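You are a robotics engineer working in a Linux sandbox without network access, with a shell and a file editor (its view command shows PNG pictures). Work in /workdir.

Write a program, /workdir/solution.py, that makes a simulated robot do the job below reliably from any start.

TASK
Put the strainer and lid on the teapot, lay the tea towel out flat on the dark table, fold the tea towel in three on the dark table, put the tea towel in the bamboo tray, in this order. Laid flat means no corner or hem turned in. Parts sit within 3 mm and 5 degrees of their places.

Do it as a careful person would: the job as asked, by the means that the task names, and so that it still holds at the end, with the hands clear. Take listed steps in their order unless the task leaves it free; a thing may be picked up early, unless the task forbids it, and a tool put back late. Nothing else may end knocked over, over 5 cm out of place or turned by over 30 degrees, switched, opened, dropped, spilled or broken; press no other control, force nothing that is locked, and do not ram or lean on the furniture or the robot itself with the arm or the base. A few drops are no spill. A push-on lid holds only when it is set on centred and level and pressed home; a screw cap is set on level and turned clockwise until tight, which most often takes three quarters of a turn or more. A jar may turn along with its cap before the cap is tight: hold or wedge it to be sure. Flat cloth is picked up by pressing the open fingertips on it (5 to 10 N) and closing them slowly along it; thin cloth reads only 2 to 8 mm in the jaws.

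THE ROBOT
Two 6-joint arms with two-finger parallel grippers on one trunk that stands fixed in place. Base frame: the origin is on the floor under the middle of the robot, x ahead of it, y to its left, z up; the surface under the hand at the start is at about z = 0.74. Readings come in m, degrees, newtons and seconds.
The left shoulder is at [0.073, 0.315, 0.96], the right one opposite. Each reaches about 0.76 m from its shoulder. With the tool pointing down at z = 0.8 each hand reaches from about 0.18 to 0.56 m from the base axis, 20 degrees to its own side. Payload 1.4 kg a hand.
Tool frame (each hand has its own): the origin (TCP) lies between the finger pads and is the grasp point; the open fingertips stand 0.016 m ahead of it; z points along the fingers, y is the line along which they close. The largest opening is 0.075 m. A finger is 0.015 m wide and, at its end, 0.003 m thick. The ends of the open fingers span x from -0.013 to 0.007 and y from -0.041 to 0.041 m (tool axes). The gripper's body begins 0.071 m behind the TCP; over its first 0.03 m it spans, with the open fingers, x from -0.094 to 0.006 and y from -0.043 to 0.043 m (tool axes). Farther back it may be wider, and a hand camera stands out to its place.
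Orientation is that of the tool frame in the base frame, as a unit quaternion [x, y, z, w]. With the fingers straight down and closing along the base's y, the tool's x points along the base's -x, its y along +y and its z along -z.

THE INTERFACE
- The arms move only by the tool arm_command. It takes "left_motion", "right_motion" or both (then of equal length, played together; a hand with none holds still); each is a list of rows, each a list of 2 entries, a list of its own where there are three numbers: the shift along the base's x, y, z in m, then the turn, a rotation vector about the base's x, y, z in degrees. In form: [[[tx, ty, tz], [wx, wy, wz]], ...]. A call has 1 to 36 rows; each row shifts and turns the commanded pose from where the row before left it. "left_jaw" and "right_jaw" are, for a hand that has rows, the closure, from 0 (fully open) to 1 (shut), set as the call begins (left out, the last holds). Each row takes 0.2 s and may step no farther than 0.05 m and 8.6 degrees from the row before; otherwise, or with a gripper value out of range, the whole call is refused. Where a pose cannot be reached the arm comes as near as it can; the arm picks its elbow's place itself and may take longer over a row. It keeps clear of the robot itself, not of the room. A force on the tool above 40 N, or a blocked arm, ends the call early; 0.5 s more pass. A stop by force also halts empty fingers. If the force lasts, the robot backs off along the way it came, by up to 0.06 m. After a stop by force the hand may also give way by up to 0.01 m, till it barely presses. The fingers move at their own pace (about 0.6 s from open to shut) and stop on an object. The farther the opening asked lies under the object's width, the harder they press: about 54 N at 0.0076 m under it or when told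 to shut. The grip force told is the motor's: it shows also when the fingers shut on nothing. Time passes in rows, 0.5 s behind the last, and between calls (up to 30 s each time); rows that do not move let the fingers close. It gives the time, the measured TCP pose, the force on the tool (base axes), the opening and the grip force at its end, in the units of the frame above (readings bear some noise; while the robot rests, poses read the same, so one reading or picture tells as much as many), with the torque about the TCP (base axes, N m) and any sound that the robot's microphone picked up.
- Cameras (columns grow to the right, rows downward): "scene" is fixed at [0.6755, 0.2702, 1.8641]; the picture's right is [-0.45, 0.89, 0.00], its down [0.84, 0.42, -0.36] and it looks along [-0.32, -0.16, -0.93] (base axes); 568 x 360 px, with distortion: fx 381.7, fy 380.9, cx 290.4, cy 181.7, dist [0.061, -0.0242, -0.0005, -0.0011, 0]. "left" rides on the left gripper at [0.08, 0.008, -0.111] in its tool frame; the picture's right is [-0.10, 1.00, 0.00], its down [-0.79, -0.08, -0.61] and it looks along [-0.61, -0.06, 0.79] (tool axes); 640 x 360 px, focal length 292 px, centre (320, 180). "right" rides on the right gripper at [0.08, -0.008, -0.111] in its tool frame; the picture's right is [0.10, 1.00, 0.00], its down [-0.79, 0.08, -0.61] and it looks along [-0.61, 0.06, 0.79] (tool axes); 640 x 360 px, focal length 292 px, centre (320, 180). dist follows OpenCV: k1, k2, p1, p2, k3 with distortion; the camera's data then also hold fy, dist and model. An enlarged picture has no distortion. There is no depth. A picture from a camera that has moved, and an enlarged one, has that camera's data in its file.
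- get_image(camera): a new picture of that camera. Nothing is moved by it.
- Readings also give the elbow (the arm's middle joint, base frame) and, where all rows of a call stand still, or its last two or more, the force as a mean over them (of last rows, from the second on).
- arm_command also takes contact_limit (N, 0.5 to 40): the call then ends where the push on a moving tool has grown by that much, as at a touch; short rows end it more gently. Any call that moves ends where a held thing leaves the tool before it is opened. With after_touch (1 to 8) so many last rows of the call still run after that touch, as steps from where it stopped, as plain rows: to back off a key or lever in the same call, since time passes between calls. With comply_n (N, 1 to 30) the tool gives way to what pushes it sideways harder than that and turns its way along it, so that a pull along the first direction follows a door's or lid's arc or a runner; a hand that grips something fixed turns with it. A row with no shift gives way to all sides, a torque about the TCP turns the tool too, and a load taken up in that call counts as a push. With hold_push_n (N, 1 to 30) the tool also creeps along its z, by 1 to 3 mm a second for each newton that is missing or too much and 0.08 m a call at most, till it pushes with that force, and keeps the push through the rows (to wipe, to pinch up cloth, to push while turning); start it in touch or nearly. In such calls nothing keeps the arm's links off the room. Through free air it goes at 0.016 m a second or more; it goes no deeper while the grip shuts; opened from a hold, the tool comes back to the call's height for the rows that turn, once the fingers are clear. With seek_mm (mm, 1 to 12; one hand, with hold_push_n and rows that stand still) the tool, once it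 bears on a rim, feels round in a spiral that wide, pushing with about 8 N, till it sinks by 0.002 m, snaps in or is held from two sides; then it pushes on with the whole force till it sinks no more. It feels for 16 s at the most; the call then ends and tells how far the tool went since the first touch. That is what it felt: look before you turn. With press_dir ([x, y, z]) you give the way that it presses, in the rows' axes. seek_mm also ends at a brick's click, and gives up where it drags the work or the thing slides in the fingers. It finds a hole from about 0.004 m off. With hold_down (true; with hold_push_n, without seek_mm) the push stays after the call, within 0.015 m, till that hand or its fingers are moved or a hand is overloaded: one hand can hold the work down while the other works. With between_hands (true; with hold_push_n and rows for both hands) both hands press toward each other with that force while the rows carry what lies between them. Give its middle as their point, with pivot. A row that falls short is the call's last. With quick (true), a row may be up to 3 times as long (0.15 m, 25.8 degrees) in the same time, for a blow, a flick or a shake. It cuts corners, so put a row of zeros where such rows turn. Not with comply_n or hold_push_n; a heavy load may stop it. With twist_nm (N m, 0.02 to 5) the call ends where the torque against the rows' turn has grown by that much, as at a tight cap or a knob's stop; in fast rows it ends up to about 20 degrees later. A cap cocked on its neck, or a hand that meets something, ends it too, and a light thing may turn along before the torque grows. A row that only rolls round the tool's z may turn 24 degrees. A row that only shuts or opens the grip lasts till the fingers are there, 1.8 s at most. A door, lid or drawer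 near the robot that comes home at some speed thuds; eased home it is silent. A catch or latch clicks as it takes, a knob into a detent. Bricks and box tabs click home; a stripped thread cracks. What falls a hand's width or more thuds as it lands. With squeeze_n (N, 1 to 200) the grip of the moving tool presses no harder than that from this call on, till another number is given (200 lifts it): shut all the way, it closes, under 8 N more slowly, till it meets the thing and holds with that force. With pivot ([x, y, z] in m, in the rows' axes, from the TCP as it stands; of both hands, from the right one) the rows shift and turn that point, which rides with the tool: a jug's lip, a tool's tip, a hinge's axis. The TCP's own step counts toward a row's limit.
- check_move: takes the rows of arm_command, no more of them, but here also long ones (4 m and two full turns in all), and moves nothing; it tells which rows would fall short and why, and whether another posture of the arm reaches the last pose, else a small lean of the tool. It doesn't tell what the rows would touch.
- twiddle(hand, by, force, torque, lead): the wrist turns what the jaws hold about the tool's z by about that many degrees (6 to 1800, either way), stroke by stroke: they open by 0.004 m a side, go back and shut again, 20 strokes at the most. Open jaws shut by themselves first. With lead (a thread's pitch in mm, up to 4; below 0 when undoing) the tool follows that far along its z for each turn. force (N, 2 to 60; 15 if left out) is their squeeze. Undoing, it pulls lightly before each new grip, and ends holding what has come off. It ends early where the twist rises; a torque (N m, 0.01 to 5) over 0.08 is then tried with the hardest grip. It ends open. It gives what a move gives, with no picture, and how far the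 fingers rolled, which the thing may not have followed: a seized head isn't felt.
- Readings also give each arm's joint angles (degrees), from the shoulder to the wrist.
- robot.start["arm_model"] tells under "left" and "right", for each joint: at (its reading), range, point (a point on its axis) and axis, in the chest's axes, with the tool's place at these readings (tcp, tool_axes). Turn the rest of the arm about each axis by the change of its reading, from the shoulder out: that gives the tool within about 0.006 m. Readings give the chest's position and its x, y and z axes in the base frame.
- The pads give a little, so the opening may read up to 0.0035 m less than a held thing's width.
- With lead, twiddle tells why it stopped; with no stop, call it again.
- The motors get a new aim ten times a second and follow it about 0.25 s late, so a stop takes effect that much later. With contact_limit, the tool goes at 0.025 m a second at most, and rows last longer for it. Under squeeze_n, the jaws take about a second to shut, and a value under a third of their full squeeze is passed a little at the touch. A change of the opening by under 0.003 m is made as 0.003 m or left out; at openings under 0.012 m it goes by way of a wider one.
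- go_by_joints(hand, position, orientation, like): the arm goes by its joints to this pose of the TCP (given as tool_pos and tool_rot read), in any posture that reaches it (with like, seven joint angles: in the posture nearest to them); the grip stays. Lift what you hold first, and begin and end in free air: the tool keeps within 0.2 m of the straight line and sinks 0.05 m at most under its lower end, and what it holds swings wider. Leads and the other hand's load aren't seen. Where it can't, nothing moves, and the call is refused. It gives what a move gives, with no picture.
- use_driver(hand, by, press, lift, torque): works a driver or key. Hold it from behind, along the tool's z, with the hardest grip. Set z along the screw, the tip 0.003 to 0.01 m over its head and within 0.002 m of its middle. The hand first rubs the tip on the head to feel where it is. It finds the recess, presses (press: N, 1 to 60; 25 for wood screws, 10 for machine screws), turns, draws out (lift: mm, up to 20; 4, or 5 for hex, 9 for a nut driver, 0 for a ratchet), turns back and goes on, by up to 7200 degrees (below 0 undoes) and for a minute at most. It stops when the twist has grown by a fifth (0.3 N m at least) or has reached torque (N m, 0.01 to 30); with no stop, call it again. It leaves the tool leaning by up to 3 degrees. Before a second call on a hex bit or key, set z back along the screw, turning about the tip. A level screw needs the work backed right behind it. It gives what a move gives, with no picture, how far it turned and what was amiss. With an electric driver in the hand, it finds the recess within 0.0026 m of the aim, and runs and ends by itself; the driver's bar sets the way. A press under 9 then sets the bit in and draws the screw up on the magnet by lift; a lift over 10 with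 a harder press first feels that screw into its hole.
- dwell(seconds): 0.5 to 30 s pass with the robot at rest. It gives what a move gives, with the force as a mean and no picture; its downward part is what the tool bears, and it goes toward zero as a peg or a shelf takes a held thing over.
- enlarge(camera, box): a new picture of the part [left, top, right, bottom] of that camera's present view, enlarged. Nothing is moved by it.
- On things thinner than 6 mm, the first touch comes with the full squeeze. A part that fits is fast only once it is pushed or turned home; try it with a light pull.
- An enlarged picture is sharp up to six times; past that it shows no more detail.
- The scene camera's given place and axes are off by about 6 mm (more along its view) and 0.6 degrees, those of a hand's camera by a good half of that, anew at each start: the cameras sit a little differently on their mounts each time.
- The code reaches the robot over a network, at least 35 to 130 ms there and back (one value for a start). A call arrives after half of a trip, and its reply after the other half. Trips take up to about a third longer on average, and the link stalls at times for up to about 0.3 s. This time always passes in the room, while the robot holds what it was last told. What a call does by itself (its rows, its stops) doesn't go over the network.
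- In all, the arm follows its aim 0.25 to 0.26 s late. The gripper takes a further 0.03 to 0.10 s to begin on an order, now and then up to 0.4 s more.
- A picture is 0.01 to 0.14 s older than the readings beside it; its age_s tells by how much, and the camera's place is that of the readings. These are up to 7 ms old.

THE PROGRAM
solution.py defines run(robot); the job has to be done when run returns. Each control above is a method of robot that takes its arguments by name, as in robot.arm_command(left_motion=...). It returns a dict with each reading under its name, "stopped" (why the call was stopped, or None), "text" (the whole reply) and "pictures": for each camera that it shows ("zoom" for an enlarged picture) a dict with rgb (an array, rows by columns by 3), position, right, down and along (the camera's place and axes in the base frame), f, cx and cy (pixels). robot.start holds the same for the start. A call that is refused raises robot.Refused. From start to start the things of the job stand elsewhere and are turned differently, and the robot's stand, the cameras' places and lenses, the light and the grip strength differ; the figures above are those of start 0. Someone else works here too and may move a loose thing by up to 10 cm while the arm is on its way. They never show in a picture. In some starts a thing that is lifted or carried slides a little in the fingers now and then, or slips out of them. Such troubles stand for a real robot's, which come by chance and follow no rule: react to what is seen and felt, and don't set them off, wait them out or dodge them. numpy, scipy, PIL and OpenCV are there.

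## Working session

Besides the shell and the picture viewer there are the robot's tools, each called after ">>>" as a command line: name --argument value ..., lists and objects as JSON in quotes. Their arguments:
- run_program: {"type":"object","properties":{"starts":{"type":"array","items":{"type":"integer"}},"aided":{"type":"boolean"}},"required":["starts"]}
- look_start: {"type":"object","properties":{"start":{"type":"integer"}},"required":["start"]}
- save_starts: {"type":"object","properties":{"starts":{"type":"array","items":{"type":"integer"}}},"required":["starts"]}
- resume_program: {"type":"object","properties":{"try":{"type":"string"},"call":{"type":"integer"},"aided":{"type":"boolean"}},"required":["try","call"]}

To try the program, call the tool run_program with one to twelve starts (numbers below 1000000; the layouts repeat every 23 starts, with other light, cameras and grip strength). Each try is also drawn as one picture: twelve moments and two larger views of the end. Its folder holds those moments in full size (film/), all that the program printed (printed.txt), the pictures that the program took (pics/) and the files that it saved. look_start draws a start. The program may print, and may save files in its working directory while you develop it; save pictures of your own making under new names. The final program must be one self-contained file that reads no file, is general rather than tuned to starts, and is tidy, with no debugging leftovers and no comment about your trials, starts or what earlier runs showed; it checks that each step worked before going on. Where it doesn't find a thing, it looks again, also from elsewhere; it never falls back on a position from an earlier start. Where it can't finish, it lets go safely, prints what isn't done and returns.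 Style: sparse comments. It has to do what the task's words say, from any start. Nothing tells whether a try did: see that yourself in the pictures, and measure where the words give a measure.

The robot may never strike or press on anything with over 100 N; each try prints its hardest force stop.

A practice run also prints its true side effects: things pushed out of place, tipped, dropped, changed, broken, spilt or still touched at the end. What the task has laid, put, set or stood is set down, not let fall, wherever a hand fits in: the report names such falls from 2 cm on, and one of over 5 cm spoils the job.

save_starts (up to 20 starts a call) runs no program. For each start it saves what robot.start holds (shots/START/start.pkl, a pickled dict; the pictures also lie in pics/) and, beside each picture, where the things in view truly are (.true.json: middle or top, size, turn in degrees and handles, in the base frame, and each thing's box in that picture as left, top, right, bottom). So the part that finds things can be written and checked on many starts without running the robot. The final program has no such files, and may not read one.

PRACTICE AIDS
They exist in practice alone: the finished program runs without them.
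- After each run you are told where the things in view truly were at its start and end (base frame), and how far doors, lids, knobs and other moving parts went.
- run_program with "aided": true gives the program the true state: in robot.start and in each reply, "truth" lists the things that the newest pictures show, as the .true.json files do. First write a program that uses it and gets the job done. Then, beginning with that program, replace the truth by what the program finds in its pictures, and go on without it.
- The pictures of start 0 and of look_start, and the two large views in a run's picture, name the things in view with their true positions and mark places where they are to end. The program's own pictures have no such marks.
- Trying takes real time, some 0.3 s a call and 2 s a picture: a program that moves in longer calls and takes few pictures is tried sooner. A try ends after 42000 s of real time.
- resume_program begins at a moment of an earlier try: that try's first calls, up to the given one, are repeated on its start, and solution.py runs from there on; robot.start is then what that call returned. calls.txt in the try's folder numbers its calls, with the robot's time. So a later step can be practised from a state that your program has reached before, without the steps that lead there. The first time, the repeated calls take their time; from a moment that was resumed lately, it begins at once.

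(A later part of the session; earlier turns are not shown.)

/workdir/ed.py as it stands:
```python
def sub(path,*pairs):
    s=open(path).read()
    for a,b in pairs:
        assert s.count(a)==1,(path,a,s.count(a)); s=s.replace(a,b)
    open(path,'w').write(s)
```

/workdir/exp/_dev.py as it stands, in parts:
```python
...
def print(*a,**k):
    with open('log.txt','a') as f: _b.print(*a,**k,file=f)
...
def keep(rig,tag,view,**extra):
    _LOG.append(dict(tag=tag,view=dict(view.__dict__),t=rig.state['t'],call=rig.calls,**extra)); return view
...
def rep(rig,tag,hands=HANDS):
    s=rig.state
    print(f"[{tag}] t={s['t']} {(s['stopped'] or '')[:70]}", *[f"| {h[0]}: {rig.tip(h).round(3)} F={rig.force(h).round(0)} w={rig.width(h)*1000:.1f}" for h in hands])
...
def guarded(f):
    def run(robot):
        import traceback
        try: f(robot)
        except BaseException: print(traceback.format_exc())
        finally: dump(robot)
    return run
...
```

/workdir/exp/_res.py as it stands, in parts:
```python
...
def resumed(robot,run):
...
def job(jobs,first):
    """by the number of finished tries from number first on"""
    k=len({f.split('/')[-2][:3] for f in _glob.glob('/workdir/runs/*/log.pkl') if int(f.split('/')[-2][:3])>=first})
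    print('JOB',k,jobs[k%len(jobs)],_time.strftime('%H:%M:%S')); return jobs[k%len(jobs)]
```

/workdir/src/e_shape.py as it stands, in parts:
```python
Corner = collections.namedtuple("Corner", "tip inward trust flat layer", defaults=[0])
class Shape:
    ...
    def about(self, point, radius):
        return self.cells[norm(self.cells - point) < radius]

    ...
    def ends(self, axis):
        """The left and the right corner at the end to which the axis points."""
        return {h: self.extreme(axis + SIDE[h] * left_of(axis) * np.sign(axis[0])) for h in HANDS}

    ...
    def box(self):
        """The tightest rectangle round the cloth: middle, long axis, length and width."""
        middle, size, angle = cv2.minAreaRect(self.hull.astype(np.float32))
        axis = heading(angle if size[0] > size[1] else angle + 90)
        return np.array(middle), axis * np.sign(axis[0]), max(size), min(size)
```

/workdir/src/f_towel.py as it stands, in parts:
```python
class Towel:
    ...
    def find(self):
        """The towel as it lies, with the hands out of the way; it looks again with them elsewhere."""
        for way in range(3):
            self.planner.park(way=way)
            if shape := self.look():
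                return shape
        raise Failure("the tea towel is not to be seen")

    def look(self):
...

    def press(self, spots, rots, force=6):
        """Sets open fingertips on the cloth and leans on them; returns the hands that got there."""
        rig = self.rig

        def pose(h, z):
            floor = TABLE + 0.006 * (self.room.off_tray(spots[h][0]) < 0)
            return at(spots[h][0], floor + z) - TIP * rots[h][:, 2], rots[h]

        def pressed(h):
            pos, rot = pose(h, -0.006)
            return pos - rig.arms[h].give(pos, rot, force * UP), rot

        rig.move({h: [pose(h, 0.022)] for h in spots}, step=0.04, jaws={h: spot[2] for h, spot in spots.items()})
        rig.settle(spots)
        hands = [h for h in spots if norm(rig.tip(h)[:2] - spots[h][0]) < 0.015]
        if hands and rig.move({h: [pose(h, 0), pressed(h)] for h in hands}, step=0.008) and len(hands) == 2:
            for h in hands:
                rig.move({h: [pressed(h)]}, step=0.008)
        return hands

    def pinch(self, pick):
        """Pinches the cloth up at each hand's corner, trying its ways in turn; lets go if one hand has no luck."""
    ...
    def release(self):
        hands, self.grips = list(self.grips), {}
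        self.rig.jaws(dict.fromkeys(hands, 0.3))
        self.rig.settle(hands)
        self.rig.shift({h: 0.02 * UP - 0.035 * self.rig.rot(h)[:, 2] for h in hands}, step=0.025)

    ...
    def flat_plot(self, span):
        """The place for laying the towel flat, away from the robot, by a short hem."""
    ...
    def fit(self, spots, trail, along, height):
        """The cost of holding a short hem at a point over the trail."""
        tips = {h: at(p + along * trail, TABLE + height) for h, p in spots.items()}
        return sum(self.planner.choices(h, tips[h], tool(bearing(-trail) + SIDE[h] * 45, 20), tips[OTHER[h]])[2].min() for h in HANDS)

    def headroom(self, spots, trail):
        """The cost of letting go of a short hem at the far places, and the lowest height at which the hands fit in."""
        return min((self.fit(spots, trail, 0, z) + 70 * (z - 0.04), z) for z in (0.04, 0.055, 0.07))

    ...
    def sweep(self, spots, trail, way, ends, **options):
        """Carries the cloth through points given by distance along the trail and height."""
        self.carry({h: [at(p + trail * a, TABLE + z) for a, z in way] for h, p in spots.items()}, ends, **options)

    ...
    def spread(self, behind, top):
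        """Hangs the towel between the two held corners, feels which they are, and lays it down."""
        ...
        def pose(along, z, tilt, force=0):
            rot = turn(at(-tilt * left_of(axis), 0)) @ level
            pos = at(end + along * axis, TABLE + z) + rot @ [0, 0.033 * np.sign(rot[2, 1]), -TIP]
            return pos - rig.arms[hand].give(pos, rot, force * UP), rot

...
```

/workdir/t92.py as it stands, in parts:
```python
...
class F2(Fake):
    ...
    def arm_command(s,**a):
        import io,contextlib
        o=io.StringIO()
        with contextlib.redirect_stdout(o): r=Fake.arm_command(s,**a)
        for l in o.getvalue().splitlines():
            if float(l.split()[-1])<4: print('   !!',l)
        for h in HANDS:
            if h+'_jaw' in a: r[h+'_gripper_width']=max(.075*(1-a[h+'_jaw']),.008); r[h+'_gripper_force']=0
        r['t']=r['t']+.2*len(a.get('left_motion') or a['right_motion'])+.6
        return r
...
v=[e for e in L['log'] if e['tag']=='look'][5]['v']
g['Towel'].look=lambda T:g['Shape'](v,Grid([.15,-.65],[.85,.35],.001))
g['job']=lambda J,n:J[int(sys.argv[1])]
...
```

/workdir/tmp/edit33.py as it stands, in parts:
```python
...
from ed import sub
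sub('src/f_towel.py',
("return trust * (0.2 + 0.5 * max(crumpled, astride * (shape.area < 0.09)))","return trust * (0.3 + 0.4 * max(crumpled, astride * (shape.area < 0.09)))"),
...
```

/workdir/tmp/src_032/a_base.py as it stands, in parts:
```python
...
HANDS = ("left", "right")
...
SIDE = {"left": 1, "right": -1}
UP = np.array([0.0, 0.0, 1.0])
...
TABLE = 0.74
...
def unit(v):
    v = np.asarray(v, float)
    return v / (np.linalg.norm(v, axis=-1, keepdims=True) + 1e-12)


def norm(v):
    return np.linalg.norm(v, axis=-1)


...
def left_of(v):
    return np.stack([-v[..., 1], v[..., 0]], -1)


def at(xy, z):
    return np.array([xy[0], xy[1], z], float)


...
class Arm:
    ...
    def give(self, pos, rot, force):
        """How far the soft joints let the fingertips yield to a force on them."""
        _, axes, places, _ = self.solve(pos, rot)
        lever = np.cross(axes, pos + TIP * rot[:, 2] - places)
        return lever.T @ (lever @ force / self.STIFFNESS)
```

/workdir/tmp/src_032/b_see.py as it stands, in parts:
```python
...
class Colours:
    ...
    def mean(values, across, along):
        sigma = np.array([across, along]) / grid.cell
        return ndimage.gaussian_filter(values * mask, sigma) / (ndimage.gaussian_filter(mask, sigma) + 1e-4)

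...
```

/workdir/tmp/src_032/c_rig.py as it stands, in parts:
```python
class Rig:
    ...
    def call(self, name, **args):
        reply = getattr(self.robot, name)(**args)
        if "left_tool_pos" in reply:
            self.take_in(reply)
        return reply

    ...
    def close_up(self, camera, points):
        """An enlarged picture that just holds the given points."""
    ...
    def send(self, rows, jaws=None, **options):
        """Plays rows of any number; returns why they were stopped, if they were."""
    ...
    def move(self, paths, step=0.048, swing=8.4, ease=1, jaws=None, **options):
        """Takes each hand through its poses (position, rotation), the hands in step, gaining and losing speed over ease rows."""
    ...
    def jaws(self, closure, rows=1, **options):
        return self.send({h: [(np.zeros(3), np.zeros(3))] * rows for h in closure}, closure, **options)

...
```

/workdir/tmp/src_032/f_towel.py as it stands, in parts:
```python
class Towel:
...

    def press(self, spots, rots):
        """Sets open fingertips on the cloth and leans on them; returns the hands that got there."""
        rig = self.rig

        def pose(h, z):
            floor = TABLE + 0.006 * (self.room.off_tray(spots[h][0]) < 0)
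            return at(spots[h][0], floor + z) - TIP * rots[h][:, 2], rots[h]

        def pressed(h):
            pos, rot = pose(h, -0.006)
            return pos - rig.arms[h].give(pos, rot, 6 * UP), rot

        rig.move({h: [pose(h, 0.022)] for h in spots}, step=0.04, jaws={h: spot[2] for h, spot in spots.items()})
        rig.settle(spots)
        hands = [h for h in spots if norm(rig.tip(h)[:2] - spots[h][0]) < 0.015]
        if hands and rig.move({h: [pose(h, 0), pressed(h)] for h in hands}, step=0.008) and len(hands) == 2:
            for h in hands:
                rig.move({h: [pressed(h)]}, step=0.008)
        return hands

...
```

View /workdir/tmp/m.png

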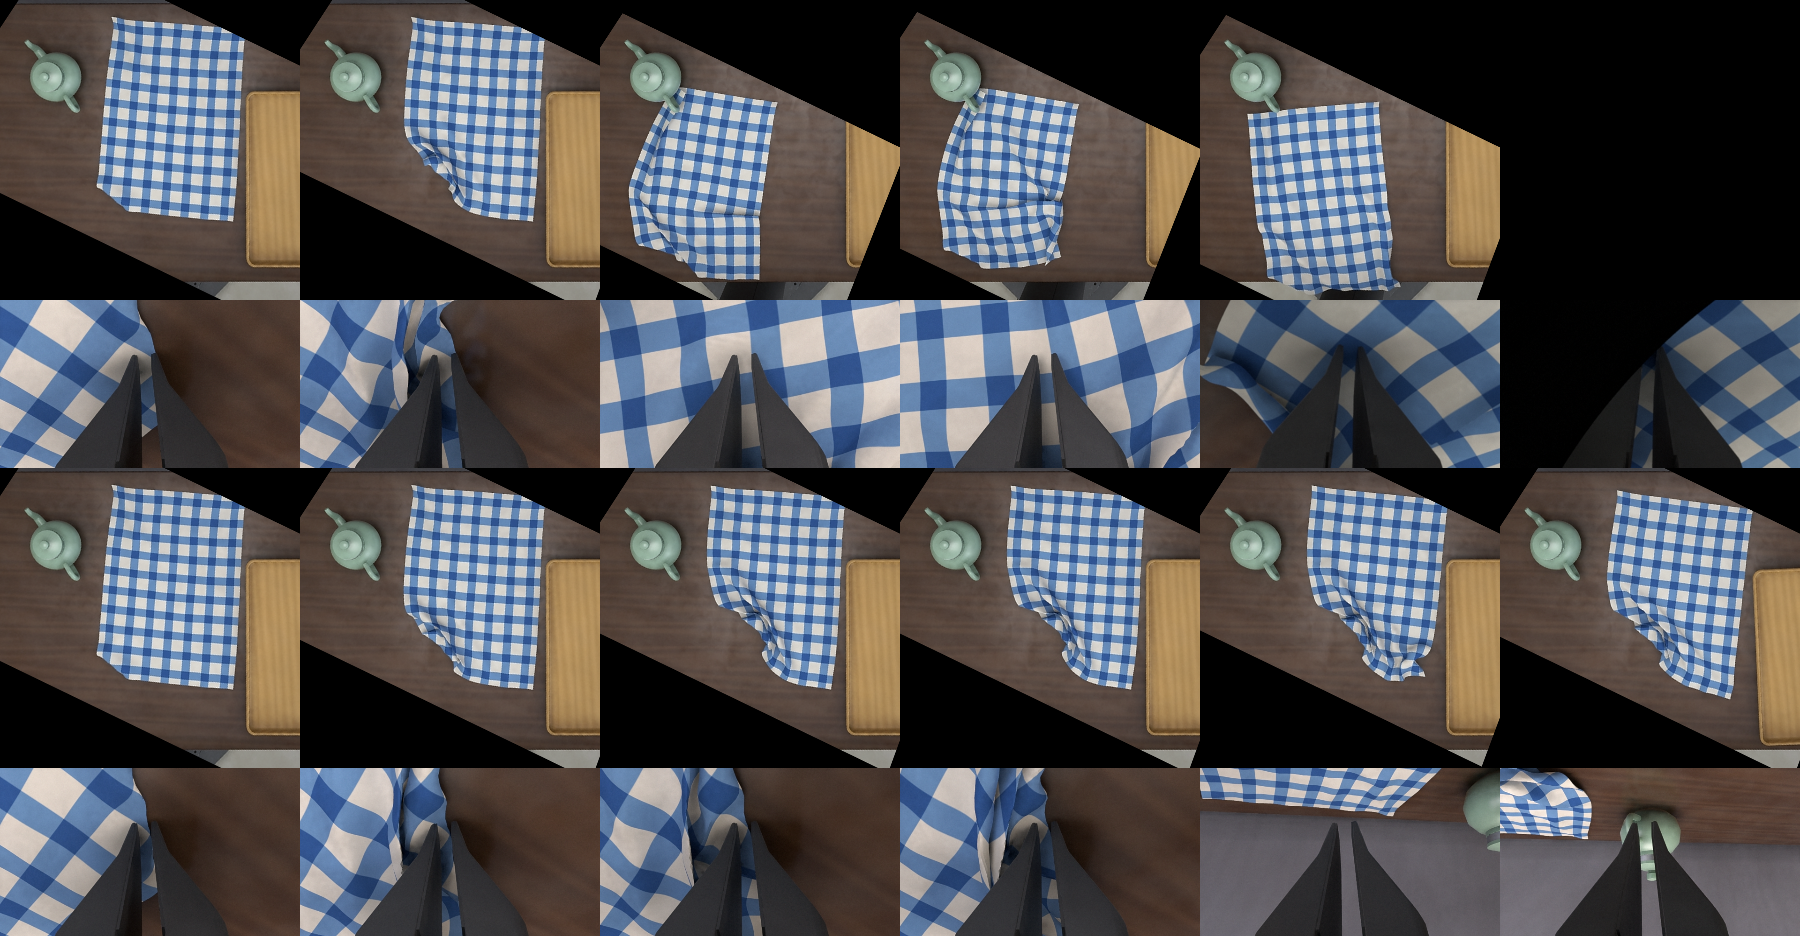

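```bash
cd /workdir; python3 - <<'E'
from ed import sub
sub('src/f_towel.py',
('def press(self, spots, rots, force=6):','def press(self, spots, rots):'),
('give(pos, rot, force * UP), rot\n\n        rig.move({h: [pose(h, 0.022)]','give(pos, rot, 6 * UP), rot\n\n        rig.move({h: [pose(h, 0.022)]'))
E
cat > exp/e23.py <<'E'
RUN='032_start326'
JOBS=['shake','lift','edge']
def air(T,tag):
    rig=T.rig; p=np.mean([rig.tip(h) for h in T.grips],0)
    pts=np.array([[p[0]+a,p[1]+b,z] for a in(-.1,.1) for b in(-.17,.17) for z in(TABLE,p[2])])
    keep(rig,'hand',rig.close_up('scene',pts)); rep(rig,tag,list(T.grips))
def shake(T,way,xs):
    t0=T.rig.state['t']
    r=T.rig.send({h:[(at(x*way,0),0*UP) for x in np.diff([0]+xs+[0,0])] for h in T.grips},quick=True)
    print('shake',r,len(xs)+2,'rows in',round(T.rig.state['t']-t0,1)); air(T,'shaken'); T.rig.call('dwell',seconds=2)
def test(robot):
    J=job(JOBS,35); rig,room,planner,T=resumed(robot,RUN); rig.jaws({'left':0},squeeze_n=200)
    def near(shape):
        m,ax,l,w=shape.box(); out={}
        for h in HANDS:
            tip=m-l/2*ax+SIDE[h]*w/2*left_of(ax); out[h]=Corner(shape.outline[norm(shape.outline-tip).argmin()],unit(ax-SIDE[h]*left_of(ax)),1,True)
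        return out
    shape=T.find(); pick=near(shape)
    if J=='lift':
        for inset,xs in ((.055,None),(.06,[.03,-.03]*4)):
            c=pick['left']; T.ways=lambda p,h:[(c.tip+inset*c.inward,c.inward,.5)]*2
            if T.pinch({'left':c}):
                p=c.tip+inset*c.inward; T.sweep({'left':p},c.inward,[(0,.05),(0,.12)],T.grips,step=.02); rig.call('dwell',seconds=1); air(T,'up')
                keep(rig,'hand',rig.look('left'))
                if xs: shake(T,c.inward,xs)
                T.sweep({'left':p},c.inward,[(-.08,.1),(-.06,.07),(0,.01)],T.grips,step=.02); T.release()
            shape=T.find(); pick=near(shape)
        return
    if not T.pinch(pick): return
    if J=='shake':
        hang=T.hang
        def shaken(middle,trail,*a):
            span=hang(middle,trail,*a); air(T,'hung'); shake(T,trail,[.05,.03,-.05,-.03,.05,-.05,.06,-.06,.06,-.06,.06,-.06,.05,-.04]); air(T,'calm'); return span
    T.spread(False,0); shape=T.find()
    pick={h:Corner(tip,unit(-shape.box()[1]*0+unit(shape.about(tip,.04).mean(0)-tip)),1,True) for h,tip in shape.ends(np.array([1.,0])).items()}
    if not T.pinch(pick): return
    if J=='shake': T.hang=shaken
    else:
        def lay_flat(span,ends):
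            spots,trail=T.flat_plot(span); x=np.mean([p[0] for p in spots.values()]); run=(x-room.near+.015)/-trail[0]; print('run',run,T.fit(spots,trail,run,.36))
            T.sweep(spots,trail,[(run,.43),(run,.35)],ends,ease=3); air(T,'over')
            T.sweep(spots,trail,[(.5,.35),(.4,.35),(.277,.29),(.136,.185),(.048,.095),(0,T.headroom(spots,trail)[1])],ends,step=.04,ease=3); T.release()
        T.lay_flat=lay_flat
    T.spread(True,0); T.find()
run=guarded(test)
E
python3 build.py exp/_res.py exp/e23.py; sed -i "s/r\[h+'_gripper_force'\]=0/r[h+'_gripper_force']=30/; s/^v=\[e for.*/vs=[e['v'] for e in L['log'] if e['tag']=='look'][5:8]/; s/g\['Shape'\](v,Grid/g['Shape'](vs.pop(0),Grid/" t92.py; for j in 0 1 2; do python3 t92.py $j 2>&1 | cut -c1-170 | tail -14; done
```

```text
    reply = self.call("arm_command", **args, **options)
  File "solution.py", line 2035, in _counted
    t0=self.state['t']; r=_call(self,name,**a); self.last=r
                          ~~~~~^^^^^^^^^^^^^^^
  File "solution.py", line 447, in call
    reply = getattr(self.robot, name)(**args)
  File "/workdir/t92.py", line 12, in arm_command
    with contextlib.redirect_stdout(o): r=Fake.arm_command(s,**a)
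                                          ~~~~~~~~~~~~~~~~^^^^^^^
  File "/workdir/t12.py", line 15, in arm_command
    assert norm(t)<=.05 and norm(w)<=8.6,(t,w)
           ^^^^^^^^^^^^^^^^^^^^^^^^^^^^^
AssertionError: ([-0.04988, 0.00349, 0.0], [0.0, 0.0, 0.0])

    reply = self.call("arm_command", **args, **options)
  File "solution.py", line 2035, in _counted
    t0=self.state['t']; r=_call(self,name,**a); self.last=r
                          ~~~~~^^^^^^^^^^^^^^^
  File "solution.py", line 447, in call
    reply = getattr(self.robot, name)(**args)
  File "/workdir/t92.py", line 12, in arm_command
    with contextlib.redirect_stdout(o): r=Fake.arm_command(s,**a)
                                          ~~~~~~~~~~~~~~~~^^^^^^^
  File "/workdir/t12.py", line 15, in arm_command
    assert norm(t)<=.05 and norm(w)<=8.6,(t,w)
           ^^^^^^^^^^^^^^^^^^^^^^^^^^^^^
AssertionError: ([0.04139, 0.04343, 0.0], [0.0, 0.0, 0.0])

    SHUT r z=0.728 F=0 lean=10 open=38 w=8.0 (15, 90, 0.5, True)
   stretch -> 0.439 t 19.8
   lay -> None t 27.00000000000001
   !! right 16 [ 0.469 -0.003  0.879] [ 0.16 -0.1  -0.98] margin 1.0
    SHUT l z=0.721 F=0 lean=0 open=38 w=8.0 (15, 90, 0.5, True)
    SHUT r z=0.713 F=0 lean=10 open=38 w=8.0 (15, 90, 0.5, True)
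   !! right 1 [ 0.26  -0.215  1.199] [ 0.56  0.42 -0.71] margin 1.9
   !! right 1 [ 0.259 -0.233  1.199] [ 0.56  0.42 -0.71] margin -1.5
   !! right 1 [ 0.257 -0.25   1.199] [ 0.56  0.42 -0.71] margin -5.4
   !! right 1 [ 0.256 -0.268  1.199] [ 0.56  0.42 -0.71] margin -9.6
   !! right 1 [ 0.255 -0.286  1.2  ] [ 0.56  0.42 -0.71] margin -14.0
   stretch -> 0.441 t 49.00000000000005
   !! right 10 [ 0.632 -0.4    1.028] [ 0.68 -0.16 -0.71] margin -3.1
   lay -> None t 56.60000000000006
```

```bash
cd /workdir; wc -l src/*; ls runs | tail -20
```

```text
   211 src/a_base.py
   208 src/b_see.py
   190 src/c_rig.py
   226 src/d_room.py
   135 src/e_round.py
   164 src/e_shape.py
   327 src/f_teapot.py
   520 src/f_towel.py
    31 src/z_run.py
  2012 total
031_start334
031_start335
031_start337
031_start339
031_start342
031_start343
032_start322
032_start323
032_start325
032_start326
032_start334
032_start337
032_start351
032_start353
032_start356
032_start362
032_start365
032_start366
033_start326
034_start326
```

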